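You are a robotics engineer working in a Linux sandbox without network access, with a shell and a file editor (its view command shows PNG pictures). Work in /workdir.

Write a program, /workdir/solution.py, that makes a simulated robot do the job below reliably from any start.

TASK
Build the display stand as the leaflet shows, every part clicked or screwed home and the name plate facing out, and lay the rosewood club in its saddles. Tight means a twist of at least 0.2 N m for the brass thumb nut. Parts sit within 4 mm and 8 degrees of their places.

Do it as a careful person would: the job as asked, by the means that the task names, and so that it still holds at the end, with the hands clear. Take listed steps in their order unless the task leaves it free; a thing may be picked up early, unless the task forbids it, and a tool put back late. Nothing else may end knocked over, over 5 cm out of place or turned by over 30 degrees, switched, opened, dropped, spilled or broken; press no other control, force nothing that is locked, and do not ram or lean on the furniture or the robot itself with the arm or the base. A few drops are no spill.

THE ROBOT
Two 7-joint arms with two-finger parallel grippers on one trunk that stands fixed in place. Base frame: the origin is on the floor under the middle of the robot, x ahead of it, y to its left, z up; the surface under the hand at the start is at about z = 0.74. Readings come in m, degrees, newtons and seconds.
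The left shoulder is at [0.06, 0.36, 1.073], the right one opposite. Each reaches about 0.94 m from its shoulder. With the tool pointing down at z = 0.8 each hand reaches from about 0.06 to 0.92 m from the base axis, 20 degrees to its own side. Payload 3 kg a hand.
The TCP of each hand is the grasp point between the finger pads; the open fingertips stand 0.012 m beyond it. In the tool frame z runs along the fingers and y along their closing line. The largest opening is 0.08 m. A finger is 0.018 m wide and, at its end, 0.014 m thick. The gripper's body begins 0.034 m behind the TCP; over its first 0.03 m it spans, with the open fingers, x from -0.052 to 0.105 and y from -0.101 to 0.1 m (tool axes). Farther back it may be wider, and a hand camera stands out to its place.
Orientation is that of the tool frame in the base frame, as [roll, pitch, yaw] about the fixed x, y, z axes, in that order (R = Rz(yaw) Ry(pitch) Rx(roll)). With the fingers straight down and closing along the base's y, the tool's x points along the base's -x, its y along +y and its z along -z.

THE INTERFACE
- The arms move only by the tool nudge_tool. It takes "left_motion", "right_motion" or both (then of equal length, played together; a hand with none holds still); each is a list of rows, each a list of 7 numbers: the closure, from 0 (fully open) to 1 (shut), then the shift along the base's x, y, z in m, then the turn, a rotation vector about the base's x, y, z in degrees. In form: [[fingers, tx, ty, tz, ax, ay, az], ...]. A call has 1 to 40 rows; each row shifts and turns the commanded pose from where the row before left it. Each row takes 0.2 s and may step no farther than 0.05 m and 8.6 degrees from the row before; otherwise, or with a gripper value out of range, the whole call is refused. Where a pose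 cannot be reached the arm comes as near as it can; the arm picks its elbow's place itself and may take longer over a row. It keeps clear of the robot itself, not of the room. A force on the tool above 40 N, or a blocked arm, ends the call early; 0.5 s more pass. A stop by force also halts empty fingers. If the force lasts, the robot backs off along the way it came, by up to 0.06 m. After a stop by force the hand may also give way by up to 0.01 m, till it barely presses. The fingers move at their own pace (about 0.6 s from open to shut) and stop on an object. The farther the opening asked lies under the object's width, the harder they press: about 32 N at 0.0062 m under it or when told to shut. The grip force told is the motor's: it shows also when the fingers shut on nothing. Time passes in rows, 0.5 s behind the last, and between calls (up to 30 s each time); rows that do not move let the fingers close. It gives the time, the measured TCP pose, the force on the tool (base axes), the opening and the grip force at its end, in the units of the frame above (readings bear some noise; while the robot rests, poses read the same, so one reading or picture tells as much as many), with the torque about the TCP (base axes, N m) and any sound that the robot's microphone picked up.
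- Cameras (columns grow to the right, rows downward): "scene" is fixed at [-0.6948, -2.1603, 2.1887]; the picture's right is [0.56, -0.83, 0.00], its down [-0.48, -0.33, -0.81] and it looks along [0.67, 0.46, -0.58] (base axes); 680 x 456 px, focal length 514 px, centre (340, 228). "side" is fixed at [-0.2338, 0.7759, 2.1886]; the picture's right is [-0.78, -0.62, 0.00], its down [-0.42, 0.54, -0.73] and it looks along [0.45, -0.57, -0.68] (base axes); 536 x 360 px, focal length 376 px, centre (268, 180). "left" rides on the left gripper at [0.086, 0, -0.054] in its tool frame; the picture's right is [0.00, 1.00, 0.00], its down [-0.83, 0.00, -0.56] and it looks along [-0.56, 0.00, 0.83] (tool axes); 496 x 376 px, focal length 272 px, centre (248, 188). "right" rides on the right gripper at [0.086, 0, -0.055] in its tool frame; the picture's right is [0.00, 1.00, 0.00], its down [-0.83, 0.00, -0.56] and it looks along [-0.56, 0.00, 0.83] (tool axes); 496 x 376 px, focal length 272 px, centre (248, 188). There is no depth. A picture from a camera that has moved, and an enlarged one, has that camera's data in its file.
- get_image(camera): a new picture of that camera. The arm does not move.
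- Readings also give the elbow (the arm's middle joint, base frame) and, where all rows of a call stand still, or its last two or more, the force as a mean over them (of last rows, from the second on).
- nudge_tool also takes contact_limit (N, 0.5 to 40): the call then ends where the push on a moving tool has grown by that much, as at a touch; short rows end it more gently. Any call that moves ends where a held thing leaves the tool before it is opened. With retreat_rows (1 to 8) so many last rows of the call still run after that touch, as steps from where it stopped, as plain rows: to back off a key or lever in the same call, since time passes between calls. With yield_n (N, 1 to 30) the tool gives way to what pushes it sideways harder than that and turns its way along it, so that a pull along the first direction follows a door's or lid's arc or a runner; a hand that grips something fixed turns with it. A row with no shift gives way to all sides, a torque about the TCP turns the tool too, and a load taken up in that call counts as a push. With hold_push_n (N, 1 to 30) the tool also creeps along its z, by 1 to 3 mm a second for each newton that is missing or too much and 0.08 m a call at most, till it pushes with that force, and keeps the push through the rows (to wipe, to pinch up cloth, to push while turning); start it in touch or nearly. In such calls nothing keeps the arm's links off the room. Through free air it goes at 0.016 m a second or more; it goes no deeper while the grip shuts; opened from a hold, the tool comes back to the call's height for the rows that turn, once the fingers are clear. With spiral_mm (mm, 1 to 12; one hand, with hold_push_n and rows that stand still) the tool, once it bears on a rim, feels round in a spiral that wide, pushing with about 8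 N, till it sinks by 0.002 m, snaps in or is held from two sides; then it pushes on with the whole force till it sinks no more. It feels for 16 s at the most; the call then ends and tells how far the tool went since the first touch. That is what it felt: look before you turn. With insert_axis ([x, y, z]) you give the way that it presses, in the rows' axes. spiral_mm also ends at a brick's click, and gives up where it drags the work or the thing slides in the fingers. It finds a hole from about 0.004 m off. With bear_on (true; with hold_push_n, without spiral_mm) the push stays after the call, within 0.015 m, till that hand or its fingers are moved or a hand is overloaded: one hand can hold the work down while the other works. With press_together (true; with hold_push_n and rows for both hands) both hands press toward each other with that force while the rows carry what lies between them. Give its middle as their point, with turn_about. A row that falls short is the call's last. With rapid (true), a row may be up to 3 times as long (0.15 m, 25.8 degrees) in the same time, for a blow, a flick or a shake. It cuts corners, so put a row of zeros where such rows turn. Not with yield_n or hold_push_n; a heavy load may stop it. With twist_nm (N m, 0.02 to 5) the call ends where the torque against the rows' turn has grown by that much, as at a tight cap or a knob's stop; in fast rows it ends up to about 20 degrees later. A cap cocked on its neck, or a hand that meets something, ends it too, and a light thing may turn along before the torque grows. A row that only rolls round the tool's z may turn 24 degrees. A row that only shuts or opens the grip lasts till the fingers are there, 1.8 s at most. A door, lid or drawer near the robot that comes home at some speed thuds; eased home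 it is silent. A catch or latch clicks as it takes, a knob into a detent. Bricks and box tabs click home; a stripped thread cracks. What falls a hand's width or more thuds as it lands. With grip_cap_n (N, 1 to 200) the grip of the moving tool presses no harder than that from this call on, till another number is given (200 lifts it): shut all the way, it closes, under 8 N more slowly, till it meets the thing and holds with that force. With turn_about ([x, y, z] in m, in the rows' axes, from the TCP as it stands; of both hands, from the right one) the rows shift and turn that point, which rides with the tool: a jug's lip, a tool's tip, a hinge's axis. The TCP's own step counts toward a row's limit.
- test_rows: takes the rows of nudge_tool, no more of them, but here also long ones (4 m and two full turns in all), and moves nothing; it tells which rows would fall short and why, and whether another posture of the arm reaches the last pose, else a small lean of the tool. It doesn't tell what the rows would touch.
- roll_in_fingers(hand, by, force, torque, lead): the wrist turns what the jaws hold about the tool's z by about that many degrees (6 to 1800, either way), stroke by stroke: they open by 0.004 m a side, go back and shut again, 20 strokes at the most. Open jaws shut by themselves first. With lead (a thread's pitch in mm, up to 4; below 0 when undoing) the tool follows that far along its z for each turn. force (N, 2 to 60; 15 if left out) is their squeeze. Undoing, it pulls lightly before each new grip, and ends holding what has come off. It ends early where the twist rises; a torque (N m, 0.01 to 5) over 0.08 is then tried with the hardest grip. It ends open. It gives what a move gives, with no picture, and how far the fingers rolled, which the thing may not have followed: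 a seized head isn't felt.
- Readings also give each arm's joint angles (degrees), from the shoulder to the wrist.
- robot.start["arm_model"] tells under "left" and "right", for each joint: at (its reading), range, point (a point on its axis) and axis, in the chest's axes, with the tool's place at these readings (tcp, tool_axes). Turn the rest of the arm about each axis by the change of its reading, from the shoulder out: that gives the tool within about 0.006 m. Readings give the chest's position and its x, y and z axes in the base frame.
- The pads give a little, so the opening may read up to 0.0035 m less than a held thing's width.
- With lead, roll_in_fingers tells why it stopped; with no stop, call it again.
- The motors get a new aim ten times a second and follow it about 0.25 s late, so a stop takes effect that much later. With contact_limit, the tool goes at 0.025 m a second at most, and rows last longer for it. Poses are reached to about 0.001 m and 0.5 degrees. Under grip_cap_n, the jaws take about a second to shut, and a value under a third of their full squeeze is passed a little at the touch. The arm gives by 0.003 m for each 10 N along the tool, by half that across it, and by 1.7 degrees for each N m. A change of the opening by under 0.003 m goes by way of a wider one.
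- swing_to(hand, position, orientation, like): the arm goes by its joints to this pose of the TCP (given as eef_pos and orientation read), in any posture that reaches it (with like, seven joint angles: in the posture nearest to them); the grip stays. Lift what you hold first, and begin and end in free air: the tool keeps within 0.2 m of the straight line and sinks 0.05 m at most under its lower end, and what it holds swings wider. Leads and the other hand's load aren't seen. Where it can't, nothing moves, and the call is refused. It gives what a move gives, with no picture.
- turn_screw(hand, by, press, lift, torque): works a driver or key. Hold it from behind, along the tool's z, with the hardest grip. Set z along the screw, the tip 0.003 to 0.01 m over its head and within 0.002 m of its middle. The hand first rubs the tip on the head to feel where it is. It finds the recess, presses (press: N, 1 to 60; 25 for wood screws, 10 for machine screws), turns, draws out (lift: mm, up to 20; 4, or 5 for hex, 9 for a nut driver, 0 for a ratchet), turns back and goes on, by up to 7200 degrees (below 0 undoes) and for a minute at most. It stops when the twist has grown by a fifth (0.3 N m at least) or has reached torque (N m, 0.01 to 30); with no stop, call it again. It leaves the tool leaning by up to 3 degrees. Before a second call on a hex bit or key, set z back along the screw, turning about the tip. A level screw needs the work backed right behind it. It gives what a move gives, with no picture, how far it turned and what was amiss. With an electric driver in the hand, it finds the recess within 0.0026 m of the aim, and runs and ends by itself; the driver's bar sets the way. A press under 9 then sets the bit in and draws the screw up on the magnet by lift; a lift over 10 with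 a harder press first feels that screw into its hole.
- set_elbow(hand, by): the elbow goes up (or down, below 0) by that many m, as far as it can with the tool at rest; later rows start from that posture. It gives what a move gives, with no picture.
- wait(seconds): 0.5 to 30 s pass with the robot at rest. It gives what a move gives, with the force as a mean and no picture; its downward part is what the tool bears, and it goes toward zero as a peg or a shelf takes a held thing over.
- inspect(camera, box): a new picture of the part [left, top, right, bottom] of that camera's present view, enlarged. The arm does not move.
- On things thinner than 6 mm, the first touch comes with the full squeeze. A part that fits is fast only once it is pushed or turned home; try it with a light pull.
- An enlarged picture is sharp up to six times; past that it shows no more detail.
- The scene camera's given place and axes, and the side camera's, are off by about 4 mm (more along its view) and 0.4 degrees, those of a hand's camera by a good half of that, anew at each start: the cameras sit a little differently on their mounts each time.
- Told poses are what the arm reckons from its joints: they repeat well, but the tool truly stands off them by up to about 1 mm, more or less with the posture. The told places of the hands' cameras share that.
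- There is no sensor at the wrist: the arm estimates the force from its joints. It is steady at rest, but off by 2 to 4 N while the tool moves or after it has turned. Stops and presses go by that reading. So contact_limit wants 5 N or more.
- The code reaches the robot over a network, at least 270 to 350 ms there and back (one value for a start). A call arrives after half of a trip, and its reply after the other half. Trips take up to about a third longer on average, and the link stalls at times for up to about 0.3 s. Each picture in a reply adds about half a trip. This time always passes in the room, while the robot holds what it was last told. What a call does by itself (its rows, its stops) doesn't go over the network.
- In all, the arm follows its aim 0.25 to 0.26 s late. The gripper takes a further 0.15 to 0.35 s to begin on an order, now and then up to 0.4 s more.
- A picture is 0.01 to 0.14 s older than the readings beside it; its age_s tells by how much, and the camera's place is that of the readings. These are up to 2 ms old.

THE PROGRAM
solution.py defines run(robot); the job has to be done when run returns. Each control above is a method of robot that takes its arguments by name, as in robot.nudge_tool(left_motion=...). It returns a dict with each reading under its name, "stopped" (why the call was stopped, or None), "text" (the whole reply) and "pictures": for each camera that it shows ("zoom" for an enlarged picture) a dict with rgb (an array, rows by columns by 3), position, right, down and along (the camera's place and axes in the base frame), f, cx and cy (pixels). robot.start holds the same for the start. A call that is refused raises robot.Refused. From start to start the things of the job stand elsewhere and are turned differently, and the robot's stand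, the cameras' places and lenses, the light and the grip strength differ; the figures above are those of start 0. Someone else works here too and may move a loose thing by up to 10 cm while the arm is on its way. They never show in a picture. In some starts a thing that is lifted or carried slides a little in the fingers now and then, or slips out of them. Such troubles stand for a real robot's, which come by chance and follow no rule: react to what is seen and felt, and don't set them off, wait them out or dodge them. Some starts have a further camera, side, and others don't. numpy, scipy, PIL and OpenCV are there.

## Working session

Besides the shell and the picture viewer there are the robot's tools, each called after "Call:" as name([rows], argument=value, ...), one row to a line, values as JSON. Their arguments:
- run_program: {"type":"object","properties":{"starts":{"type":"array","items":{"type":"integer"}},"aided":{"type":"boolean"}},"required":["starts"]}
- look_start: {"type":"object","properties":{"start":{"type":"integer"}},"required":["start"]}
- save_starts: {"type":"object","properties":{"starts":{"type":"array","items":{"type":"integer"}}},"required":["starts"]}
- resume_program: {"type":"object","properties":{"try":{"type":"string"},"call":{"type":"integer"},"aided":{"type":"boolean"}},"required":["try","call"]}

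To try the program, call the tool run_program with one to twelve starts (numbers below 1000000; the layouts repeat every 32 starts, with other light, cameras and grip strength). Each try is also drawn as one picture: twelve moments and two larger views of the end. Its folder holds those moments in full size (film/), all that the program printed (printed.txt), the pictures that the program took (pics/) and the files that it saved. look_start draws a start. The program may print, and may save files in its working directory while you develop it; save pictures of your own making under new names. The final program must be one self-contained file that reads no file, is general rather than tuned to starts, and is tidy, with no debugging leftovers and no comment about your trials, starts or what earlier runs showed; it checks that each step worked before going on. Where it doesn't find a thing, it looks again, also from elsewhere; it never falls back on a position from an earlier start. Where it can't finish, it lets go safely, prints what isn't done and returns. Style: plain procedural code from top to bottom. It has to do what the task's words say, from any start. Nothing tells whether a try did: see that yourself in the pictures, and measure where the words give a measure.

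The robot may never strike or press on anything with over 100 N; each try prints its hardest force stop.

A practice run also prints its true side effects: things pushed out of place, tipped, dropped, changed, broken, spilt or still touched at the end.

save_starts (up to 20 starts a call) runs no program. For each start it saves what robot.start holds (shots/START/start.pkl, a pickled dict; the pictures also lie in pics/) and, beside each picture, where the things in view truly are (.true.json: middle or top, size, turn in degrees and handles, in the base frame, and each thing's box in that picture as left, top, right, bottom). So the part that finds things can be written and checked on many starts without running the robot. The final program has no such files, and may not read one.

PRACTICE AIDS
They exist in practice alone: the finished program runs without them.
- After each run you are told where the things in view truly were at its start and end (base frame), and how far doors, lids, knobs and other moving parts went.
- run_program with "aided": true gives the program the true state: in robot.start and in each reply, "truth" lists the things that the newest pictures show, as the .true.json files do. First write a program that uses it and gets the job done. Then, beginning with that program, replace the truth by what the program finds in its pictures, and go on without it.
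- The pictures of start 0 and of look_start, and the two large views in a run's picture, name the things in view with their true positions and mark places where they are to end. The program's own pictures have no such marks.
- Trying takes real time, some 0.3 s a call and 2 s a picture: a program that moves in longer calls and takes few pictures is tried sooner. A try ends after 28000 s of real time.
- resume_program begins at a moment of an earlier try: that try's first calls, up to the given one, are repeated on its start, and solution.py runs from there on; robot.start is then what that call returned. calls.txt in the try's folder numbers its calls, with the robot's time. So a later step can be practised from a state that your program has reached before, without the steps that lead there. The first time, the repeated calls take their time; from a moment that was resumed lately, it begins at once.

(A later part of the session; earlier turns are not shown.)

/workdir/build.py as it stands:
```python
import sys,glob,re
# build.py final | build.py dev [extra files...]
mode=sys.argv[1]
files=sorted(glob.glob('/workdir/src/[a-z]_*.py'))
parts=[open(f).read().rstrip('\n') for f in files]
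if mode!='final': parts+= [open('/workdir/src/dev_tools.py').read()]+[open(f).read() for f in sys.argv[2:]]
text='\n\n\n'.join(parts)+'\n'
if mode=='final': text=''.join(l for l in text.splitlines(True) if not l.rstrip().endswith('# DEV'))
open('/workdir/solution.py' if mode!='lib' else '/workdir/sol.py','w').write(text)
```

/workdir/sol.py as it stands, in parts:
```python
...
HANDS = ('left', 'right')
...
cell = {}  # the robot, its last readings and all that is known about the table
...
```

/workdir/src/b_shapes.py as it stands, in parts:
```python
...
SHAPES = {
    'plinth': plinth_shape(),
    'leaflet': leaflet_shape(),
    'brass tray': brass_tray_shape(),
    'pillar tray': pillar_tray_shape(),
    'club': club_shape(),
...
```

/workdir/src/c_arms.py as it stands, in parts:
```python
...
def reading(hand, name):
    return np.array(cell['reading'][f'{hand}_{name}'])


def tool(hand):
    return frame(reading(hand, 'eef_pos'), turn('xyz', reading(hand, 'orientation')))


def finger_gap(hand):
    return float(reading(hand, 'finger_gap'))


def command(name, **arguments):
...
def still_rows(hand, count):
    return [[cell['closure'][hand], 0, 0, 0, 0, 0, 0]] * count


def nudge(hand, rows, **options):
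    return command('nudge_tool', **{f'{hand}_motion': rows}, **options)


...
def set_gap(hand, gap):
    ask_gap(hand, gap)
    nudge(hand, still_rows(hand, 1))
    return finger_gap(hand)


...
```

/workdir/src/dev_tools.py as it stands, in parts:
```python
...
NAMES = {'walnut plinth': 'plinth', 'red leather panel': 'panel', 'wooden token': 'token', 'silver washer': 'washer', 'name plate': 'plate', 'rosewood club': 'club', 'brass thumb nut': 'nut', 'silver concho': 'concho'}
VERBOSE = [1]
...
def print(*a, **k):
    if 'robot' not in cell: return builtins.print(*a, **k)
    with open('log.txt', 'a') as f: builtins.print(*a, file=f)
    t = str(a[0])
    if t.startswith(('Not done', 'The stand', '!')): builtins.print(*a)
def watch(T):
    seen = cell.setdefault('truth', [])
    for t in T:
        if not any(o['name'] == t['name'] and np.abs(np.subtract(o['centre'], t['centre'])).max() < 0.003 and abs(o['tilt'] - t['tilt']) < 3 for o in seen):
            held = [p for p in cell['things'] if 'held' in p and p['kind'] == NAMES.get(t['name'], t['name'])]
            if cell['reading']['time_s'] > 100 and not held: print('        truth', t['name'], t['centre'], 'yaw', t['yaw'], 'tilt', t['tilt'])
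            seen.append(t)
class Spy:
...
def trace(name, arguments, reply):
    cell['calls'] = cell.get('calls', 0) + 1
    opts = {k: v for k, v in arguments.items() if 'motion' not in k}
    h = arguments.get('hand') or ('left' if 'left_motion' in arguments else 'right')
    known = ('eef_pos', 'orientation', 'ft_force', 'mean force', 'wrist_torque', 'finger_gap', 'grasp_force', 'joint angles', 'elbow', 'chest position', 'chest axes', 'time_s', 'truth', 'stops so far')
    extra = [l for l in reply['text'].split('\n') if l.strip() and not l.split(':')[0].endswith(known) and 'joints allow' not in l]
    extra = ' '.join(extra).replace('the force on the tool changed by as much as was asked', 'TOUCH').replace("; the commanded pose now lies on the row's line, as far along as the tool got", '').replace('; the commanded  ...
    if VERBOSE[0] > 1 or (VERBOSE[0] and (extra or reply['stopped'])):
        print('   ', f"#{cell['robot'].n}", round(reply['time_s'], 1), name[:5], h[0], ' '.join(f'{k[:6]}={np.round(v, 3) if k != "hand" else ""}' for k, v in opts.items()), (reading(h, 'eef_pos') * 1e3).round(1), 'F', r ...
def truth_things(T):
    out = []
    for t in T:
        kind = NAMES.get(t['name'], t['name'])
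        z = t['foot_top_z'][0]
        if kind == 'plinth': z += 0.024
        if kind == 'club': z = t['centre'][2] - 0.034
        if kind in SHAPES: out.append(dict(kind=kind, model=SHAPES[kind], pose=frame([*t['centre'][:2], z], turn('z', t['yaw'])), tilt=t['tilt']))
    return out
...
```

```bash
cd /workdir && sed -i "s/'truth', 'stops so far')/'truth', 'stops so far', 'head pan, tilt')/; s/    for t in T:\n        if not any/XX/" src/dev_tools.py && python - <<'EOF'
s=open('/workdir/src/dev_tools.py').read()
s=s.replace("    for t in T:\n        if not any(o['name']","    for t in T:\n        if 'yaw' in t and not any(o['name']")
s=s.replace("        kind = NAMES.get(t['name'], t['name'])\n","        kind = NAMES.get(t['name'], t['name'])\n        if kind not in SHAPES: continue\n")
open('/workdir/src/dev_tools.py','w').write(s)
EOF
grep -A40 "STEP nut (85" runs/013_start71/log.txt | grep -v truth | cut -c1-250 | head -32; echo; grep -B16 -A3 "look_for washer" runs/013_start75/log.txt | cut -c1-230; grep -h roll_ runs/013_*/log.txt runs/012_*/printed.txt | awk '{print $1,$2,$4,$10,$11,$12,$13,$14,$15,$16,$17,$18,$19,$20,$21,$22,$23,$24,$25,$26,$27,$28,$29,$30,$31,$32,$33,$34,$35,$36}' | grep -v "fingers rolled: 900.0 strokes: 6 *$" | cut -c1-220 | head -24
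```

```text
STEP nut (85, 12, 17) 307.6
  plan right final 0.83 [ 0.7669 -0.5322  0.7402] [30. -0. -0.] [ 0.8042 -0.1038  0.7806] [-84.   0.  -0.] [  22.3   67.6   14.    60.7  -46.5   31.1 -125.4]
      look nut v49 share 0.89 rating 0.89 moved [0.3 0.3 0.1] [-0. -0. -0.]
      look nut v50 share 0.82 rating 0.82 moved [-0.   0.1  0.1] [ 0. -0. -0.]
      held nut v51 share 0.80 rating 0.80 moved [-0.3 -0.1  0.6] [ 0.1 -0.9  0. ]
      stand plinth v51 share 0.65 rating 0.65 moved [0.2 0.5 1. ] [ 0.4  0.1 -0.3]
      held nut v53 share 0.78 rating 0.78 moved [-0.5 -0.   0.6] [ 0.  -0.6  0. ]
      stand plinth v53 share 0.60 rating 0.60 moved [ 0.6 -0.8 -0.8] [-0.1  0.   0.1]
    #151 340.2 nudge r contac=6 [ 803.6 -105.3  802. ] F [-1.2 -0.1 -0.7] gap 25.8 | stopped in row 4 (right hand): TOUCH
    lowered -0.3 [-0.   0.4  8.4]
    #152 402.7 roll_ r hand= by=1800 force=20 torque=0.3 lead=1.5 [ 803.  -105.7  797.7] F [ 1.   1.3 -0.9] gap 41.1 | fingers rolled: 910.0 strokes: 6
    #153 466.4 roll_ r hand= by=1800 force=20 torque=0.3 lead=1.5 [ 802.3 -105.1  794.7] F [-0.6  0.1 -0.8] gap 41.1 | fingers rolled: 890.0 strokes: 6
    #154 535.5 roll_ r hand= by=1800 force=20 torque=0.3 lead=1.5 [ 801.7 -106.1  795.5] F [-0.5  0.5 -1.9] gap 40.5 | fingers rolled: 900.0 strokes: 6
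    #155 602.8 roll_ r hand= by=1800 force=20 torque=0.3 lead=1.5 [ 801.1 -107.4  795.4] F [ 0.   0.6 -0.8] gap 41.4 | fingers rolled: 900.0 strokes: 6
    #156 667.4 roll_ r hand= by=1800 force=20 torque=0.3 lead=1.5 [ 798.3 -107.6  796.6] F [ 0.2  0.9 -0.9] gap 41.4 | fingers rolled: 900.0 strokes: 6
! SLIPPED nut [ 0.5191 -0.1585  0.8513] 0.0
! look_for nut [ 0.5191 -0.1585  0.8513] []
! look_for nut [ 0.5191 -0.1585  0.8513] [(array([1.1385, 0.6031, 0.7398]), (0.31, 0.44))]
  plan right final 0.62 [ 0.6395 -0.5326  0.7402] [30. -0. -0.] [ 0.8037 -0.1047  0.7807] [-84.  -0.   0.] [15.  46.8  8.2 62.5 -4.5 75.7 22.1]
      look nut v77 share 0.85 rating 0.85 moved [ 0.9 -0.   0.1] [-0. -0. -0.]
      look nut v78 share 0.80 rating 0.80 moved [-0.1  0.   0.1] [ 0. -0. -0.]
      held nut v79 share 0.81 rating 0.81 moved [-0.3  0.6  0.5] [ 0.2 -0.8  0. ]
      stand plinth v79 share 0.33 rating 0.33 moved [ 1.8 -1.5  0.9] [-0.4 -0.  -0.9]
      held nut v81 share 0.74 rating 0.74 moved [-0.5 -0.2  0.4] [-0.2 -0.5 -0. ]
      stand plinth v81 share 0.54 rating 0.54 moved [ 1.  -0.3 -0.9] [ 0.2 -0.  -1.7]
    #221 787.4 nudge r contac=6 [ 799.5 -108.7  812.3] F [-0.2  0.  -0.5] gap 26.4 | stopped in row 3 (right hand): TOUCH
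    lowered 9.9 [ 1.1  1.2 18.6]
      held nut v83 share 0.70 rating 0.70 moved [-0.1  0.1  0.3] [-0.1 -0.9 -0. ]
      stand plinth v83 share 0.55 rating 0.55 moved [-0.1 -0.   0.2] [-0.   0.1 -0.1]
    #226 793.5 nudge r contac=6 [ 798.3 -109.3  810.6] F [-0.8 -0.9 -0.2] gap 26.4 | stopped in row 3 (right hand): TOUCH
    lowered 8.4 [-0.   0.9 17.1]
      held nut v85 share 0.72 rating 0.72 moved [ 0.8 -0.   1.3] [-0.1 -0.4  0. ]

      held washer v57 share 0.33 rating 0.33 moved [-0.   0.   0.2] [-0.1 -0.2  0. ]
    #170 364.4 nudge l contac=6 [555.9 101.8 757.6] F [ 0.5  1.8 -0.3] gap 33.8 | stopped in row 4 (left hand): TOUCH
      held washer v58 share 0.32 rating 0.32 moved [-0.2  0.   0.2] [ 0.  -0.3 -0. ]
    #174 373.9 nudge l contac=6 [556.7 213.9 757.8] F [-0.7  0.3 -0.1] gap 33.8 | stopped in row 4 (left hand): TOUCH
      held washer v59 share 0.36 rating 0.36 moved [-0.1 -0.1  0.2] [-0.  -0.3 -0. ]
    #178 383.6 nudge l contac=6 [431.8 284.1 757.9] F [-0.6  0.2 -0.7] gap 33.8 | stopped in row 3 (left hand): TOUCH
      held washer v60 share 0.37 rating 0.37 moved [0.  0.2 0.1] [-0.  -0.2 -0. ]
    #182 393.8 nudge l contac=6 [563.3  45.4 757.5] F [-0.4 -1.  -1. ] gap 33.8 | stopped in row 3 (left hand): TOUCH
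      held washer v61 share 0.34 rating 0.34 moved [-0.  -0.1  0.1] [ 0.1 -0.4  0. ]
    #186 403.2 nudge l contac=6 [563.8 -11.6 757.6] F [-0.6 -0.6 -0.1] gap 33.8 | stopped in row 3 (left hand): TOUCH
      held washer v62 share 0.33 rating 0.33 moved [-0.2  0.1  0. ] [-0.1 -0.  -0. ]
    #190 413.6 nudge l contac=6 [558.  269.6 757.6] F [-0.5  0.2 -1.3] gap 33.8 | stopped in row 3 (left hand): TOUCH
      held washer v63 share 0.33 rating 0.33 moved [ 0.  -0.1  0.1] [-0.  -0.3 -0. ]
    #194 423.2 nudge l contac=6 [430.7 339.1 757.8] F [-0.5  1.4 -0.3] gap 33.8 | stopped in row 3 (left hand): TOUCH
  plan left final 0.0 [0.4311 0.3388 0.7475] [-45.   0.   0.] [0.6982 0.215  0.771 ] [-65.  -0.  -0.] [-12.4  19.9   8.8 154.9 -34.5   9.  -15. ]
      look washer v64 share 0.20 rating -0.09 moved [-0.3  2.4  0. ] [-0.  0.  0.]
! look_for washer [0.4309 0.3385 0.8443] [(array([0.4325, 0.3409, 0.7392]), (0.87, 0.91))]
  plan left final 0.0 [0.4325 0.3409 0.7402] [-45.   0.  -0.] [0.6982 0.215  0.771 ] [-65.  -0.  -0.] [-39.9  12.7  22.6 116.5  -9.9  66.6 -12.1]
      look washer v70 share 0.80 rating 0.80 moved [-1.3 -0.7 -0.1] [0. 0. 0.]
      look washer v71 share 0.80 rating 0.80 moved [-0.6 -0.1 -0.3] [ 0.  0. -0.]
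#160 393.0 r [696.7 -94.8 798.7] F [-7.7 2.1 -2.5] gap 41.7 | head pan, tilt: [-3.3, 48.1] fingers rolled: 1070.0 strokes: 7       
#162 520.0 r [696.5 -94.9 798.2] F [-9.1 0.5 -4.2] gap 41.3 | head pan, tilt: [-3.3, 48.1] fingers rolled: 720.0 strokes: 6       
#163 595.3 r [696.2 -96.2 799.1] F [-5.1 0.1 -2.1] gap 41.7 | head pan, tilt: [-3.3, 48.1] fingers rolled: 601.0 strokes: 7       
#164 632.2 r [693.8 -96.7 799.5] F [-1.4 0. -0.1] gap 41.7 | head pan, tilt: [-3.3, 48.1] fingers rolled: 118.0 strokes: 5 stopped: the twist at the wrist rose
#201 772.0 l [707.8 72.6 798.4] F [1. 0.2 1.5] gap 41.0 | head pan, tilt: [-3.3, 48.1] fingers rolled: 1070.0 strokes: 7       
#203 903.5 l [707.3 74. 796.5] F [-0.8 -3.2 -1.1] gap 41.0 | head pan, tilt: [-3.3, 48.1] fingers rolled: 455.0 strokes: 7 stopped: the twist at the wrist rose
#134 329.8 r [ 730.1 -145.2 799.1] F [ 2.4 2.7 -4.4] gap 40.9 | fingers rolled: 1060.0 strokes: 7          
#136 466.1 r [ 729.1 -146.1 795.4] F [-2.5 1.8 0.9] gap 40.9 | fingers rolled: 434.0 strokes: 8 stopped: the twist at the wrist rose to the torque asked
#158 573.7 l [729.5 23.5 799.8] F [ 1.6 0.3 -2.3] gap 40.9 | fingers rolled: 1060.0 strokes: 7           
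#160 718.4 l [729.7 23.6 799.3] F [ 1.6 1.2 -2.4] gap 40.9 | fingers rolled: 856.0 strokes: 7           
#161 778.9 l [731.2 23.7 800.9] F [ 1.3 2.4 -1.3] gap 40.6 | fingers rolled: 820.0 strokes: 6           
#162 817.1 l [730.6 24.3 801.9] F [1.3 1. 0.1] gap 41.6 | fingers rolled: 236.0 strokes: 4 stopped: the twist at the wrist rose to the torque asked for
#139 349.7 r [604.2 52.6 798.8] F [-5.3 -3.2 0.1] gap 40.9 | fingers rolled: 1070.0 strokes: 7            
#141 483.6 r [604. 52.3 797. ] F [-0.9 -1.4 0. ] gap 40.9 | fingers rolled: 422.0 strokes: 9 stopped: the twist at the wrist rose to the torque
#163 589.6 l [604.8 222.2 799.4] F [ 0.5 -1.7 1.1] gap 40.9 | fingers rolled: 1080.0 strokes: 7           
#165 715.6 l [602.1 222.4 800.9] F [ 0.6 -0.5 1.6] gap 40.7 | fingers rolled: 681.0 strokes: 6 stopped: the twist at the wrist rose to the torque asked
#135 324.2 r [720. -50.1 798.8] F [-0.2 -6.2 1. ] gap 40.9 | fingers rolled: 1050.0 strokes: 7           
#136 393.3 r [720.3 -51.2 795.9] F [ 0.5 -4. -0.5] gap 40.9 | fingers rolled: 860.0 strokes: 7 stopped: the twist at the wrist rose to the torque asked
#174 529.3 l [710.2 118.1 798.4] F [-2.1 0.1 1.7] gap 40.9 | fingers rolled: 1070.0 strokes: 7            
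#175 592.1 l [708.8 119.1 796.8] F [-1. -0.8 1.4] gap 40.6 | fingers rolled: 890.0 strokes: 6            
#176 658.5 l [708.9 119.1 799.9] F [ 1.3 -1.7 -5. ] gap 41.8 | fingers rolled: 529.0 strokes: 7          
#177 700.2 l [707.1 120.1 801.9] F [-1.5 -0.7 -2.2] gap 40.9 | fingers rolled: 483.0 strokes: 5 stopped: the twist at the wrist rose to the torque asked for
#152 358.0 r [739.9 -26. 797.4] F [-2.9 -1. -2. ] gap 41.6 | fingers rolled: 1060.0 strokes: 7           
#154 451.4 r [739.4 -25.3 795.3] F [ 0.3 -0.4 0.5] gap 41.3 | fingers rolled: 59.0 strokes: 2 stopped: the twist at the wrist rose to the torque asked
```

```bash
cd /workdir && sed -n '148,153p' runs/013_start71/calls.txt | cut -c1-200; grep -h "roll_" runs/013_start7[2-5]/log.txt runs/013_start70/log.txt | sed 's/hand=.*lead=1.5//; s/head pan[^]]*]//' | cut -c1-210; cat > x_nut.py <<'EOF'
def run(robot):
    cell.update(robot=Spy(robot), reading=robot.start, things=[], closure={'left': 0.0, 'right': 1.0})
    builtins.print(os.getcwd(), os.path.exists('/workdir/runs/013_start71/log.txt'))
    h = 'right'; VERBOSE[0] = 0
    def st(tag, r, pic=True):
        t = ''
        if pic:
            T = robot.get_image(camera=h)['truth']
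            t = [(x['name'][:6], x['centre'], x['yaw']) for x in T if x['name'] == 'walnut plinth' or ('nut' in x['name'] and x['centre'][2] > 0.77)]
        builtins.print(tag, round(r['time_s'], 1), (tool(h)[:3, 3] * 1e3).round(1), 'q7', reading(h, 'joint angles')[6], 'F', reading(h, 'ft_force'), 'T', reading(h, 'wrist_torque')[2], 'gap', round(finger_gap(h) * 1e3, 1), (r['stopped'] or '')[:30], [l for l in r['text'].split('\n') if 'heard' in l], t)
    def roll(by, dz=0, step=20, **o):
        n = int(np.ceil(abs(by) / step))
        return nudge(h, [[cell['closure'][h], 0, 0, dz / n, 0, 0, -by / n]] * n + still_rows(h, 3 if not o else 0), **o)
    st('begin', robot.start)
    q = reading(h, 'joint angles')[6]
    st('probe', roll(10))
    sign = np.sign(reading(h, 'joint angles')[6] - q)
    for k in range(11):
        set_gap(h, 0.036)
        st('back', roll((-125 * sign - reading(h, 'joint angles')[6]) * sign), False)
        set_gap(h, 0); st('shut', cell['reading'], False)
        r = roll(250, -0.00104, step=20 if k < 5 else 8, twist_nm=0.3); st('turn', r)
        if r['stopped']:
            for j in range(3): st('  more', roll(10, step=3))
            if k > 4: break
EOF
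python build.py dev x_nut.py
```

```text
148 336.0 s get_image
149 336.6 s inspect
150 338.5 s nudge_tool
151 340.2 s nudge_tool
152 402.7 s roll_in_fingers
153 466.4 s roll_in_fingers
    #133 314.6 roll_ r  [623.2 -37.  798.4] F [-1.2  1.  -0.5] gap 41.4 |  fingers rolled: 1070.0 strokes: 7
    #134 384.0 roll_ r  [623.  -36.7 795.8] F [-0.8  0.5 -0.6] gap 41.8 |  fingers rolled: 851.0 strokes: 7 stopped: the twist at the wrist rose to the torque asked for
    #155 479.6 roll_ r  [628.3 132.8 798.2] F [-1.2  1.9  2.3] gap 41.0 |  fingers rolled: 1060.0 strokes: 7
    #156 546.5 roll_ r  [628.1 132.9 795.2] F [-1.   0.6  1.1] gap 40.3 |  fingers rolled: 852.0 strokes: 7 stopped: the twist at the wrist rose to the torque asked for
    #135 323.8 roll_ r  [663.5 -74.5 798.2] F [ 0.9  1.2 -2. ] gap 40.9 | fingers rolled: 1070.0 strokes: 7
    #136 398.5 roll_ r  [663.5 -74.8 794.9] F [ 0.6  0.8 -2.2] gap 41.1 | fingers rolled: 907.0 strokes: 7
    #137 444.2 roll_ r  [662.4 -75.3 795.1] F [ 0.2 -0.7 -0.4] gap 40.7 | fingers rolled: 231.0 strokes: 5 stopped: the twist at the wrist rose to the torque asked for
    #158 541.9 roll_ r  [677.1  94.4 798.6] F [ 0.1  0.1 -3.1] gap 40.9 | fingers rolled: 1060.0 strokes: 7
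    #159 605.6 roll_ r  [676.9  93.9 795.2] F [ 0.4  0.9 -3.8] gap 40.5 | fingers rolled: 900.0 strokes: 6
    #160 658.5 roll_ r  [677.4  93.8 795.1] F [ 0.7  0.3 -2.1] gap 41.8 | fingers rolled: 490.0 strokes: 5 stopped: the twist at the wrist rose to the torque asked for
    #153 369.8 roll_ r  [724.7 -40.9 799.8] F [-1.5  1.4  5.7] gap 40.9 | fingers rolled: 1060.0 strokes: 7
    #154 431.7 roll_ r  [723.5 -40.9 796.4] F [-1.1  0.4  5.3] gap 40.3 | fingers rolled: 900.0 strokes: 6
    #155 503.9 roll_ r  [723.1 -41.5 796.4] F [-1.3  1.6  5.4] gap 41.6 | fingers rolled: 890.0 strokes: 6
    #156 570.3 roll_ r  [722.3 -42.3 796. ] F [2.3 0.3 0. ] gap 41.0 | fingers rolled: 564.0 strokes: 7
    #157 645.9 roll_ r  [720.2 -42.9 795.7] F [ 0.2 -1.7  0.3] gap 40.9 | fingers rolled: 782.0 strokes: 9 stopped: the twist at the wrist rose to the torque asked for
    #194 778.4 roll_ l  [737.6 124.5 800.8] F [-0.9 -1.2  1. ] gap 40.9 | fingers rolled: 1070.0 strokes: 7
    #195 847.8 roll_ l  [737.8 124.6 798. ] F [ 0.2 -1.3  0.4] gap 40.9 | fingers rolled: 867.0 strokes: 7 stopped: the twist at the wrist rose to the torque asked for
    #254 604.1 roll_ r  [683.7  47.8 799.2] F [-3.8 -1.2  1.3] gap 40.9 | fingers rolled: 1060.0 strokes: 7
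    #255 667.2 roll_ r  [683.6  46.7 796.5] F [-4.3  0.8  0.6] gap 40.7 | fingers rolled: 900.0 strokes: 6
    #256 736.5 roll_ r  [682.6  47.  795.7] F [-4.  -0.4  1.4] gap 41.6 | fingers rolled: 900.0 strokes: 6
    #257 774.7 roll_ r  [681.4  48.2 795.3] F [0.2 0.7 1.3] gap 41.8 | fingers rolled: 196.0 strokes: 4 stopped: the twist at the wrist rose to the torque asked for
    #152 377.3 roll_ r  [ 736.9 -105.7  797.9] F [-0.9 -2.6  5.1] gap 40.9 | fingers rolled: 1060.0 strokes: 7
    #153 441.5 roll_ r  [ 737.1 -106.8  796.3] F [-1.  -2.5  5.3] gap 40.9 | fingers rolled: 900.0 strokes: 6
    #154 494.3 roll_ r  [ 737.2 -107.3  795.9] F [-1.3 -1.4  1.8] gap 40.6 | fingers rolled: 424.0 strokes: 5 stopped: the twist at the wrist rose to the torque asked for
    #213 683.2 roll_ l  [730.7  61.9 798.9] F [ 0.6  0.7 -2.3] gap 40.9 | fingers rolled: 1060.0 strokes: 7
    #214 746.4 roll_ l  [730.6  61.7 796.6] F [ 0.4  1.  -1.8] gap 41.3 | fingers rolled: 900.0 strokes: 6
    #215 791.1 roll_ l  [729.8  61.7 796.7] F [ 0.   0.6 -0.7] gap 41.3 | fingers rolled: 196.0 strokes: 5 stopped: the twist at the wrist rose to the torque asked for
```

Call:
resume_program(try="013_start71", call=151, aided=true)

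```text
start 71: the program ran to its end; ended at 470 s after 69 calls; force stops 0; side effects: stand knob is still touched; picture: runs/014_start71/film.png
truly, at the start (base frame, m): walnut plinth middle [0.784, -0.02, 0.764], turned -84.0 degrees; red leather panel middle [0.733, -0.33, 0.755], turned 0.0 degrees; wooden token middle [0.517, 0.208, 0.751], turned 163.0 degrees; silver washer middle [0.912, -0.315, 0.744], turned 112.0 degrees; name plate middle [0.593, 0.352, 0.764], turned -90.0 degrees; silver washer middle [0.668, -0.401, 0.748], turned -154.0 degrees; rosewood club middle [0.608, -0.01, 0.774], turned -90.0 degrees; slim pillar middle [0.626, 0.333, 0.781], turned -84.0 degrees; brass thumb nut middle [0.64, -0.532, 0.748], turned -123.0 degrees; brass thumb nut middle [0.767, -0.532, 0.748], turned 45.0 degrees; silver concho middle [0.573, -0.319, 0.757], turned 150.0 degrees; stout pillar middle [0.729, 0.516, 0.777], turned -82.0 degrees; small saddle middle [0.733, 0.402, 0.756], turned -90.0 degrees; silver concho middle [0.575, -0.498, 0.753], turned -86.0 degrees; large saddle middle [0.723, 0.32, 0.756], turned -90.0 degrees; brass tray middle [0.708, -0.372, 0.747], turned -90.0 degrees
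truly, at the end (base frame, m): walnut plinth middle [0.783, -0.027, 0.764], turned -85.0 degrees; red leather panel middle [0.796, -0.025, 0.768], turned 95.0 degrees; wooden token middle [0.517, 0.208, 0.751], turned 163.0 degrees; silver washer middle [0.787, 0.059, 0.776], turned 117.0 degrees; name plate middle [0.593, 0.352, 0.764], turned -90.0 degrees; silver washer middle [0.803, -0.111, 0.776], turned -159.0 degrees; rosewood club middle [0.608, -0.01, 0.774], turned -90.0 degrees; slim pillar middle [0.626, 0.333, 0.781], turned -84.0 degrees; brass thumb nut middle [0.803, -0.111, 0.792], turned 58.0 degrees; stout pillar middle [0.729, 0.516, 0.777], turned -82.0 degrees; small saddle middle [0.733, 0.402, 0.756], turned -90.0 degrees; large saddle middle [0.723, 0.32, 0.756], turned -90.0 degrees; leaflet middle [1.03, -0.004, 0.873], turned -95.0 degrees; brass tray middle [0.708, -0.372, 0.747], turned -90.0 degrees
4] q7 -121.7 F [-0.2  1.   1.1] T 0.08 gap 25.8  [] 
turn 414.9 [ 801.9 -107.9  799.6] q7 81.4 F [ 6.7 -7.3  5. ] T 0.28 gap 25.8 stopped in row 12 (right hand) [] [('walnut', [0.783, -0.028, 0.764], -85.0), ('brass ', [0.802, -0.111, 0.793], 142.0)]
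  more 417.7 [ 802.4 -107.9  799.5] q7 90.9 F [ 7.7 -7.4  4.2] T 0.2 gap 25.8  [] [('walnut', [0.783, -0.028, 0.764], -85.0), ('brass ', [0.802, -0.111, 0.793], 132.0)]
  more 420.6 [ 802.5 -108.   799.2] q7 101.0 F [ 8.8 -9.4  4.4] T 0.12 gap 25.8  [] [('walnut', [0.782, -0.028, 0.764], -85.0), ('brass ', [0.802, -0.111, 0.793], 122.0)]
  more 423.4 [ 802.4 -108.3  799.2] q7 110.8 F [10.3 -9.3  5.2] T 0.33 gap 25.8  [] [('walnut', [0.782, -0.028, 0.764], -85.0), ('brass ', [0.801, -0.111, 0.793], 112.0)]
back 429.7 [ 802.  -107.9  800. ] q7 -121.5 F [ 0.5 -1.2 -1.8] T -0.1 gap 35.7  [] 
shut 431.2 [ 801.3 -108.8  799.7] q7 -121.6 F [-2.2 -2.8 -1.5] T -0.14 gap 26.1  [] 
turn 435.7 [ 802.6 -112.3  799.2] q7 48.7 F [ 6.1 -4.6  6.4] T 0.35 gap 25.8 stopped in row 10 (right hand) [] [('walnut', [0.782, -0.027, 0.764], -85.0), ('brass ', [0.801, -0.11, 0.792], -63.0)]
  more 438.6 [ 802.2 -112.5  799.2] q7 58.5 F [ 2.6 -7.7  6.7] T 0.42 gap 25.8  [] [('walnut', [0.782, -0.027, 0.764], -85.0), ('brass ', [0.801, -0.11, 0.792], -74.0)]
  more 441.4 [ 801.8 -112.8  799. ] q7 68.0 F [ 1.4 -8.9  5.4] T 0.4 gap 25.8  [] [('walnut', [0.782, -0.027, 0.764], -85.0), ('brass ', [0.801, -0.11, 0.792], -84.0)]
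  more 444.2 [ 801.4 -112.9  798.9] q7 78.0 F [ 0.4 -6.9  6. ] T 0.44 gap 25.8  [] [('walnut', [0.782, -0.027, 0.764], -85.0), ('brass ', [0.801, -0.11, 0.792], -94.0)]
back 450.6 [ 802.5 -112.3  799. ] q7 -121.0 F [0.3 1.  0.3] T 0.04 gap 35.7  [] 
shut 452.0 [ 802.3 -112.4  798.9] q7 -121.0 F [-0.6  0.7  0.3] T 0.03 gap 26.4  [] 
turn 460.4 [ 802.6 -109.2  798.4] q7 48.5 F [ 5.3 -5.4  5.4] T 0.21 gap 25.8 stopped in row 23 (right hand) [] [('walnut', [0.783, -0.027, 0.764], -85.0), ('brass ', [0.803, -0.11, 0.792], 88.0)]
  more 463.2 [ 802.7 -109.1  798.3] q7 58.0 F [ 4.2 -7.1  6.7] T 0.28 gap 25.8  [] [('walnut', [0.783, -0.027, 0.764], -85.0), ('brass ', [0.803, -0.11, 0.792], 78.0)]
  more 466.1 [ 802.8 -109.   798.3] q7 67.7 F [10.6 -6.4  4.9] T 0.3 gap 25.8  [] [('walnut', [0.783, -0.027, 0.764], -85.0), ('brass ', [0.803, -0.111, 0.792], 68.0)]
  more 468.9 [ 802.9 -109.   798.3] q7 77.4 F [ 8.4 -7.8  5.5] T 0.36 gap 25.8  [] [('walnut', [0.783, -0.027, 0.764], -85.0), ('brass ', [0.803, -0.111, 0.792], 58.0)]
```

```bash
cd /workdir && sed 's/stopped in row//; s/(right hand)//; s/walnut/w/; s/brass /n/' runs/014_start71/printed.txt | cut -c1-190 | head -34
```

```text
/workdir/runs/014_start71 True
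begin 340.2 [ 803.6 -105.6  802. ] q7 96.3 F [-1.2 -0.1 -0.7] T 0.01 gap 25.8  4 : [] [('w', [0.783, -0.022, 0.764], -84.0), ('n', [0.803, -0.105, 0.796], -69.0)]
probe 342.4 [ 803.6 -105.7  802. ] q7 105.7 F [-1.7 -2.1  0.4] T 0.08 gap 25.8  [] [('w', [0.783, -0.022, 0.764], -84.0), ('n', [0.803, -0.105, 0.796], -79.0)]
back 348.3 [ 804.1 -105.9  801.6] q7 -110.3 F [-5.9  9.3 -6.7] T -0.38 gap 35.7  [] 
shut 349.8 [ 804.1 -105.8  801.9] q7 -110.3 F [-5.6  9.5 -6.8] T -0.43 gap 26.4  [] 
turn 353.7 [ 802.9 -104.8  801.2] q7 45.7 F [ 1.8 -6.1  5.5] T 0.22 gap 26.4  10  [] [('w', [0.783, -0.022, 0.764], -84.0), ('n', [0.804, -0.105, 0.796], 114.0)]
  more 356.6 [ 803.  -104.7  801.1] q7 54.9 F [ 4.8 -6.1  4.8] T 0.3 gap 26.4  [] [('w', [0.783, -0.022, 0.764], -84.0), ('n', [0.804, -0.105, 0.795], 104.0)]
  more 359.5 [ 803.1 -104.6  801.1] q7 64.2 F [ 4.7 -5.9  5.2] T 0.3 gap 26.4  [] [('w', [0.783, -0.022, 0.764], -84.0), ('n', [0.804, -0.105, 0.795], 94.0)]
  more 362.3 [ 803.2 -104.5  801.1] q7 74.0 F [ 5.8 -6.4  5.6] T 0.37 gap 26.4  [] [('w', [0.783, -0.022, 0.764], -84.0), ('n', [0.804, -0.105, 0.795], 84.0)]
back 368.2 [ 802.6 -104.7  801.1] q7 -112.1 F [-1.8 -0.7  0.9] T 0.13 gap 36.3  [] 
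shut 369.7 [ 802.6 -104.6  801.1] q7 -112.1 F [-1.5 -0.1  1. ] T 0.16 gap 26.4  [] 
turn 374.4 [ 802.4 -106.5  800.3] q7 108.5 F [ 7.  -9.   5.9] T 0.18 gap 26.4  13  [] [('w', [0.782, -0.022, 0.764], -84.0), ('n', [0.803, -0.106, 0.795], -151.0)]
  more 377.2 [ 802.2 -106.4  800.2] q7 117.8 F [ 7.8 -8.   5.5] T 0.32 gap 26.4  [] [('w', [0.782, -0.022, 0.764], -84.0), ('n', [0.803, -0.106, 0.795], -161.0)]
  more 380.1 [ 801.9 -106.5  800.2] q7 119.0 F [ 7.9 -8.7  6.9] T 0.17 gap 26.4  [] [('w', [0.782, -0.022, 0.764], -84.0), ('n', [0.802, -0.106, 0.795], -170.0)]
  more 383.0 [ 802.7 -111.1  800.4] q7 118.9 F [  8.3 -15.8   7.5] T 0.31 gap 25.8  [] [('w', [0.784, -0.025, 0.764], -84.0), ('n', [0.804, -0.109, 0.795], -167.0)]
back 389.5 [ 801.3 -106.5  800.6] q7 -120.8 F [ 0.8 -0.3  0.5] T -0.09 gap 35.7  [] 
shut 391.0 [ 801.4 -106.3  800.6] q7 -120.7 F [1.9 0.1 0.5] T -0.08 gap 26.1  [] 
turn 394.5 [ 801.8 -110.4  799.9] q7 54.1 F [ 7.3 -3.3  4.9] T 0.25 gap 25.8  10  [] [('w', [0.781, -0.024, 0.764], -85.0), ('n', [0.8, -0.108, 0.794], 19.0)]
  more 397.4 [ 801.3 -110.6  799.8] q7 63.9 F [ 5.3 -6.2  3.9] T 0.08 gap 25.8  [] [('w', [0.781, -0.024, 0.764], -85.0), ('n', [0.8, -0.108, 0.794], 8.0)]
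  more 400.2 [ 801.3 -110.7  799.8] q7 73.5 F [-0.1 -6.7  6.5] T 0.32 gap 25.8  [] [('w', [0.781, -0.024, 0.764], -85.0), ('n', [0.8, -0.108, 0.794], -1.0)]
  more 403.0 [ 801.4 -110.8  799.7] q7 83.1 F [ 5.9 -6.7  4.7] T 0.23 gap 25.8  [] [('w', [0.781, -0.024, 0.764], -85.0), ('n', [0.801, -0.108, 0.794], -11.0)]
back 409.0 [ 801.8 -111.   800.4] q7 -121.7 F [-0.9  0.2  0.8] T 0.11 gap 35.7  [] 
shut 410.5 [ 801.9 -110.8  800.4] q7 -121.7 F [-0.2  1.   1.1] T 0.08 gap 25.8  [] 
turn 414.9 [ 801.9 -107.9  799.6] q7 81.4 F [ 6.7 -7.3  5. ] T 0.28 gap 25.8  12  [] [('w', [0.783, -0.028, 0.764], -85.0), ('n', [0.802, -0.111, 0.793], 142.0)]
  more 417.7 [ 802.4 -107.9  799.5] q7 90.9 F [ 7.7 -7.4  4.2] T 0.2 gap 25.8  [] [('w', [0.783, -0.028, 0.764], -85.0), ('n', [0.802, -0.111, 0.793], 132.0)]
  more 420.6 [ 802.5 -108.   799.2] q7 101.0 F [ 8.8 -9.4  4.4] T 0.12 gap 25.8  [] [('w', [0.782, -0.028, 0.764], -85.0), ('n', [0.802, -0.111, 0.793], 122.0)]
  more 423.4 [ 802.4 -108.3  799.2] q7 110.8 F [10.3 -9.3  5.2] T 0.33 gap 25.8  [] [('w', [0.782, -0.028, 0.764], -85.0), ('n', [0.801, -0.111, 0.793], 112.0)]
back 429.7 [ 802.  -107.9  800. ] q7 -121.5 F [ 0.5 -1.2 -1.8] T -0.1 gap 35.7  [] 
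shut 431.2 [ 801.3 -108.8  799.7] q7 -121.6 F [-2.2 -2.8 -1.5] T -0.14 gap 26.1  [] 
turn 435.7 [ 802.6 -112.3  799.2] q7 48.7 F [ 6.1 -4.6  6.4] T 0.35 gap 25.8  10  [] [('w', [0.782, -0.027, 0.764], -85.0), ('n', [0.801, -0.11, 0.792], -63.0)]
  more 438.6 [ 802.2 -112.5  799.2] q7 58.5 F [ 2.6 -7.7  6.7] T 0.42 gap 25.8  [] [('w', [0.782, -0.027, 0.764], -85.0), ('n', [0.801, -0.11, 0.792], -74.0)]
  more 441.4 [ 801.8 -112.8  799. ] q7 68.0 F [ 1.4 -8.9  5.4] T 0.4 gap 25.8  [] [('w', [0.782, -0.027, 0.764], -85.0), ('n', [0.801, -0.11, 0.792], -84.0)]
  more 444.2 [ 801.4 -112.9  798.9] q7 78.0 F [ 0.4 -6.9  6. ] T 0.44 gap 25.8  [] [('w', [0.782, -0.027, 0.764], -85.0), ('n', [0.801, -0.11, 0.792], -94.0)]
back 450.6 [ 802.5 -112.3  799. ] q7 -121.0 F [0.3 1.  0.3] T 0.04 gap 35.7  [] 
```

```bash
cd /workdir && cat > x_nut.py <<'EOF'
def run(robot):
    cell.update(robot=Spy(robot), reading=robot.start, things=[], closure={'left': 0.5, 'right': 0.5})
    h = min(HANDS, key=lambda h: tool(h)[2, 3]); VERBOSE[0] = 0
    def st(tag, r, pic=True):
        t = ''
        if pic:
            T = robot.get_image(camera='scene')['truth'] if 0 else robot.get_image(camera=h)['truth']
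            t = [(x['name'][:1], x['centre'], x['yaw']) for x in T if x['name'] == 'walnut plinth' or ('nut' in x['name'] and np.hypot(*(np.array(x['centre'][:2]) - tool(h)[:2, 3])) < 0.02)]
        print(tag, (tool(h)[:3, 3] * 1e3).round(1), 'yaw', reading(h, 'orientation')[2], 'q7', reading(h, 'joint angles')[6], 'F', reading(h, 'ft_force'), 'T', reading(h, 'wrist_torque')[2], 'gap', round(finger_gap(h) * 1e3, 1), reading(h, 'grasp_force'), (r['stopped'] or '')[:30], [l for l in r['text'].split('\n') if 'heard' in l], t)
    def roll(by, dz=0, step=20, **o):
        n = int(np.ceil(abs(by) / step))
        return nudge(h, [[cell['closure'][h], 0, 0, dz / n, 0, 0, -by / n]] * n + still_rows(h, 3 if not o else 0), **o)
    st('begin', robot.start)
    st('back', roll(-60 - reading(h, 'joint angles')[6]), False)
    set_gap(h, 0); st('shut', cell['reading'])
    for k in range(22):
        st('turn', roll(4 if k < 14 else 10, step=2))
EOF
python build.py dev x_nut.py
```

```text
(no output)
```

Call:
resume_program(try="013_start72", call=134, aided=true)

```text
start 72: the program ran to its end; ended at 446 s after 48 calls; force stops 0; side effects: stand knob is still touched; picture: runs/015_start72/film.png
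truly, at the start (base frame, m): walnut plinth middle [0.614, 0.049, 0.764], turned -92.0 degrees; red leather panel middle [0.583, -0.28, 0.755], turned 0.0 degrees; wooden token middle [0.474, 0.546, 0.751], turned 82.0 degrees; silver washer middle [0.74, -0.116, 0.744], turned -27.0 degrees; name plate middle [0.443, 0.402, 0.764], turned -90.0 degrees; silver washer middle [0.764, -0.403, 0.744], turned -31.0 degrees; rosewood club middle [0.452, 0.045, 0.774], turned -91.0 degrees; slim pillar middle [0.502, 0.465, 0.781], turned -173.0 degrees; brass thumb nut middle [0.636, -0.341, 0.752], turned -137.0 degrees; brass thumb nut middle [0.645, -0.477, 0.748], turned 179.0 degrees; silver concho middle [0.39, -0.448, 0.753], turned -50.0 degrees; stout pillar middle [0.375, 0.444, 0.778], turned -134.0 degrees; small saddle middle [0.768, 0.555, 0.752], turned -79.0 degrees; silver concho middle [0.562, -0.478, 0.753], turned 159.0 degrees; large saddle middle [0.573, 0.37, 0.756], turned -90.0 degrees; brass tray middle [0.558, -0.322, 0.747], turned -90.0 degrees
truly, at the end (base frame, m): walnut plinth middle [0.614, 0.049, 0.764], turned -92.0 degrees; red leather panel middle [0.627, 0.049, 0.768], turned 88.0 degrees; wooden token middle [0.474, 0.546, 0.751], turned 82.0 degrees; silver washer middle [0.629, 0.134, 0.776], turned 46.0 degrees; name plate middle [0.443, 0.402, 0.764], turned -90.0 degrees; silver washer middle [0.622, -0.037, 0.776], turned -3.0 degrees; rosewood club middle [0.452, 0.045, 0.774], turned -91.0 degrees; slim pillar middle [0.502, 0.465, 0.781], turned -173.0 degrees; brass thumb nut middle [0.623, -0.037, 0.789], turned 107.0 degrees; brass thumb nut middle [0.645, -0.477, 0.748], turned 179.0 degrees; silver concho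 middle [0.39, -0.448, 0.753], turned -50.0 degrees; stout pillar middle [0.375, 0.444, 0.778], turned -134.0 degrees; small saddle middle [0.768, 0.555, 0.752], turned -79.0 degrees; silver concho middle [0.562, -0.478, 0.753], turned 159.0 degrees; large saddle middle [0.573, 0.37, 0.756], turned -90.0 degrees; leaflet middle [0.878, 0.04, 0.873], turned -90.0 degrees
```

```bash
cd /workdir && cut -c1-200 runs/015_start72/log.txt
```

```text
begin [623.  -36.7 795.9] yaw 142.2 q7 64.8 F [-0.8  0.5 -0.6] T -0.02 gap 41.8 0.0 the twist at the wrist rose to [] [('w', [0.614, 0.049, 0.764], -92.0), ('b', [0.623, -0.037, 0.789], 110.0)]
back [622.8 -37.1 796. ] yaw -93.0 q7 -43.9 F [ 0.3  1.6 -0.6] T -0.12 gap 39.6 0.0  [] 
shut [623.  -37.  796.1] yaw -93.0 q7 -43.9 F [ 1.7  0.  -1.5] T -0.16 gap 26.3 20.1  [] [('w', [0.614, 0.049, 0.764], -92.0), ('b', [0.623, -0.037, 0.789], 110.0)]
turn [623.  -37.  796.1] yaw -96.8 q7 -40.7 F [ 0.4  0.4 -1.2] T 0.02 gap 26.6 19.8  [] [('w', [0.614, 0.049, 0.764], -92.0), ('b', [0.623, -0.037, 0.789], 110.0)]
turn [623.  -37.  796.1] yaw -100.8 q7 -37.3 F [ 1.4  0.2 -1.3] T -0.09 gap 26.6 20.0  [] [('w', [0.614, 0.049, 0.764], -92.0), ('b', [0.623, -0.037, 0.789], 110.0)]
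turn [622.9 -37.2 796.1] yaw -105.1 q7 -33.1 F [-1.  -3.7  0.2] T 0.05 gap 26.6 20.1  [] [('w', [0.614, 0.049, 0.764], -92.0), ('b', [0.623, -0.037, 0.789], 110.0)]
turn [623.2 -36.3 796.1] yaw -109.1 q7 -29.7 F [ 1.9  0.4 -0.3] T 0.13 gap 26.3 19.9  [] [('w', [0.614, 0.049, 0.764], -92.0), ('b', [0.623, -0.037, 0.789], 110.0)]
turn [622.9 -37.  796.1] yaw -113.3 q7 -26.1 F [-0.3 -0.3 -0.9] T -0.14 gap 25.9 20.2  [] [('w', [0.614, 0.049, 0.764], -92.0), ('b', [0.623, -0.037, 0.789], 110.0)]
turn [623.  -36.9 796.1] yaw -116.7 q7 -23.1 F [ 0.5  0.1 -1. ] T 0.2 gap 25.9 19.7  [] [('w', [0.614, 0.049, 0.764], -92.0), ('b', [0.623, -0.037, 0.789], 110.0)]
turn [623.1 -36.7 796. ] yaw -120.8 q7 -19.6 F [ 0.3  0.2 -1.7] T 0.06 gap 26.3 19.9  [] [('w', [0.614, 0.049, 0.764], -92.0), ('b', [0.623, -0.037, 0.789], 109.0)]
turn [622.8 -37.  796. ] yaw -124.9 q7 -15.9 F [ 1.1 -0.8 -1.2] T 0.01 gap 26.3 19.8  [] [('w', [0.614, 0.049, 0.764], -92.0), ('b', [0.623, -0.037, 0.789], 108.0)]
turn [623.1 -36.7 796. ] yaw -129.1 q7 -12.2 F [ 0.7  0.7 -0.5] T -0.16 gap 26.6 20.0  [] [('w', [0.614, 0.049, 0.764], -92.0), ('b', [0.623, -0.037, 0.789], 108.0)]
turn [622.8 -37.  796. ] yaw -133.1 q7 -8.8 F [-0.5 -0.1  0. ] T -0.09 gap 26.6 20.0  [] [('w', [0.614, 0.049, 0.764], -92.0), ('b', [0.623, -0.037, 0.789], 108.0)]
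turn [622.8 -37.  796. ] yaw -136.8 q7 -5.6 F [ 0.4  0.5 -0.4] T 0.0 gap 26.6 20.1  [] [('w', [0.614, 0.049, 0.764], -92.0), ('b', [0.623, -0.037, 0.789], 108.0)]
turn [622.8 -37.  795.9] yaw -141.0 q7 -1.8 F [-1.2 -0.5 -0.6] T 0.02 gap 26.3 20.0  [] [('w', [0.614, 0.049, 0.764], -92.0), ('b', [0.623, -0.037, 0.789], 108.0)]
turn [622.8 -36.9 796. ] yaw -145.0 q7 1.7 F [ 0.2  0.2 -0.5] T -0.1 gap 25.9 19.6  [] [('w', [0.614, 0.049, 0.764], -92.0), ('b', [0.623, -0.037, 0.789], 108.0)]
turn [623.  -36.8 796. ] yaw -148.8 q7 4.9 F [ 0.2  0.9 -1.4] T 0.04 gap 25.9 20.4  [] [('w', [0.614, 0.049, 0.764], -92.0), ('b', [0.623, -0.037, 0.789], 108.0)]
turn [622.5 -37.  795.9] yaw -158.8 q7 13.7 F [-0.6  0.2  0.6] T 0.01 gap 26.6 19.7  [] [('w', [0.614, 0.049, 0.764], -92.0), ('b', [0.623, -0.037, 0.789], 108.0)]
turn [622.6 -36.9 795.8] yaw -169.0 q7 22.4 F [ 0.4  1.  -1.1] T 0.02 gap 26.3 20.3  [] [('w', [0.614, 0.049, 0.764], -92.0), ('b', [0.623, -0.037, 0.789], 108.0)]
turn [623.4 -36.8 795.7] yaw -178.8 q7 31.0 F [ 2.   3.1 -1. ] T 0.26 gap 25.9 19.9  [] [('w', [0.614, 0.049, 0.764], -92.0), ('b', [0.623, -0.037, 0.789], 107.0)]
turn [622.8 -36.8 795.7] yaw 171.1 q7 39.7 F [1.2 1.9 0.1] T 0.16 gap 26.6 19.9  [] [('w', [0.614, 0.049, 0.764], -92.0), ('b', [0.623, -0.037, 0.789], 107.0)]
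turn [622.7 -36.7 795.7] yaw 161.1 q7 48.3 F [-0.4  0.6  0.7] T 0.1 gap 26.6 20.1  [] [('w', [0.614, 0.049, 0.764], -92.0), ('b', [0.623, -0.037, 0.789], 107.0)]
turn [622.7 -36.6 795.7] yaw 151.3 q7 56.8 F [1.5 0.9 0. ] T 0.27 gap 25.9 20.0  [] [('w', [0.614, 0.049, 0.764], -92.0), ('b', [0.623, -0.037, 0.789], 107.0)]
turn [623.  -36.8 795.8] yaw 141.3 q7 65.6 F [-2.   0.2 -0.7] T 0.13 gap 26.6 19.5  [] [('w', [0.614, 0.049, 0.764], -92.0), ('b', [0.623, -0.037, 0.789], 107.0)]
turn [623.  -36.9 795.8] yaw 131.2 q7 74.2 F [-3.  -1.1  1.4] T 0.0 gap 26.6 19.7  [] [('w', [0.614, 0.049, 0.764], -92.0), ('b', [0.623, -0.037, 0.789], 107.0)]
```

```bash
cd /workdir && cat > x_nut.py <<'EOF'
def run(robot):
    cell.update(robot=Spy(robot), reading=robot.start, things=[], closure={'left': 0.5, 'right': 0.5})
    h = min(HANDS, key=lambda h: tool(h)[2, 3]); VERBOSE[0] = 0
    def st(tag, r, pic=True):
        t = ''
        if pic:
            T = robot.get_image(camera=h)['truth']
            t = [(x['name'][:1], x['centre'], x['yaw']) for x in T if x['name'] == 'walnut plinth' or ('nut' in x['name'] and np.hypot(*(np.array(x['centre'][:2]) - tool(h)[:2, 3])) < 0.02)]
        Ts = np.array([robot.wait(seconds=0.5)[h + '_wrist_torque'][2] for _ in range(12)])
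        print(tag, (tool(h)[:3, 3] * 1e3).round(1), 'yaw', reading(h, 'orientation')[2], 'F', reading(h, 'ft_force'), 'T', Ts.mean().round(3), Ts.std().round(3), 'gap', round(finger_gap(h) * 1e3, 1), reading(h, 'grasp_force'), (r['stopped'] or '')[:90], [l for l in r['text'].split('\n') if 'heard' in l], t)
    def roll(by, dz=0, step=20, **o):
        n = int(np.ceil(abs(by) / step))
        return nudge(h, [[cell['closure'][h], 0, 0, dz / n, 0, 0, -by / n]] * n + still_rows(h, 3 if not o else 0), **o)
    print(robot.start['text'])
    st('begin', robot.start)
    st('back', roll(-60 - reading(h, 'joint angles')[6]), False)
    st('free fwd', roll(20, step=4), False)
    st('free back', roll(-20, step=4), False)
    set_gap(h, 0); st('shut', cell['reading'])
    st('fwd', roll(20, step=4))
    st('cap', nudge(h, still_rows(h, 6), grip_cap_n=200), False)
    st('fwd', roll(20, step=4))
    st('fwd', roll(20, step=4))
    st('fwd fast', roll(60, step=20))
    st('back', roll(-6, step=2))
    st('back', roll(-10, step=2))
    st('back', roll(-20, step=4))
    st('back', roll(-20, step=4))
    st('fwd', roll(20, step=4))
    st('fwd', roll(20, step=4))
    st('fwd', roll(20, step=4))
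    st('rif', command('roll_in_fingers', hand=h, by=200, force=60, torque=1.0, lead=1.5)); print(cell['reading']['text'])
EOF
python build.py dev x_nut.py
```

```text
(no output)
```

Call:
resume_program(try="013_start72", call=134, aided=true)

```text
start 72: the program ran to its end; ended at 737 s after 247 calls; force stops 0; side effects: none; picture: runs/016_start72/film.png
truly, at the start (base frame, m): walnut plinth middle [0.614, 0.049, 0.764], turned -92.0 degrees; red leather panel middle [0.583, -0.28, 0.755], turned 0.0 degrees; wooden token middle [0.474, 0.546, 0.751], turned 82.0 degrees; silver washer middle [0.74, -0.116, 0.744], turned -27.0 degrees; name plate middle [0.443, 0.402, 0.764], turned -90.0 degrees; silver washer middle [0.764, -0.403, 0.744], turned -31.0 degrees; rosewood club middle [0.452, 0.045, 0.774], turned -91.0 degrees; slim pillar middle [0.502, 0.465, 0.781], turned -173.0 degrees; brass thumb nut middle [0.636, -0.341, 0.752], turned -137.0 degrees; brass thumb nut middle [0.645, -0.477, 0.748], turned 179.0 degrees; silver concho middle [0.39, -0.448, 0.753], turned -50.0 degrees; stout pillar middle [0.375, 0.444, 0.778], turned -134.0 degrees; small saddle middle [0.768, 0.555, 0.752], turned -79.0 degrees; silver concho middle [0.562, -0.478, 0.753], turned 159.0 degrees; large saddle middle [0.573, 0.37, 0.756], turned -90.0 degrees; brass tray middle [0.558, -0.322, 0.747], turned -90.0 degrees
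truly, at the end (base frame, m): walnut plinth middle [0.613, 0.048, 0.764], turned -92.0 degrees; red leather panel middle [0.626, 0.048, 0.768], turned 88.0 degrees; wooden token middle [0.474, 0.546, 0.751], turned 82.0 degrees; silver washer middle [0.629, 0.132, 0.776], turned 45.0 degrees; name plate middle [0.443, 0.402, 0.764], turned -90.0 degrees; silver washer middle [0.621, -0.038, 0.776], turned -3.0 degrees; rosewood club middle [0.452, 0.045, 0.774], turned -91.0 degrees; slim pillar middle [0.502, 0.465, 0.781], turned -173.0 degrees; brass thumb nut middle [0.622, -0.038, 0.789], turned 108.0 degrees; brass thumb nut middle [0.645, -0.477, 0.748], turned 179.0 degrees; silver concho middle [0.39, -0.448, 0.753], turned -50.0 degrees; stout pillar middle [0.375, 0.444, 0.778], turned -134.0 degrees; small saddle middle [0.768, 0.555, 0.752], turned -79.0 degrees; silver concho middle [0.562, -0.478, 0.753], turned 159.0 degrees; large saddle middle [0.573, 0.37, 0.756], turned -90.0 degrees; leaflet middle [0.878, 0.04, 0.873], turned -90.0 degrees
```

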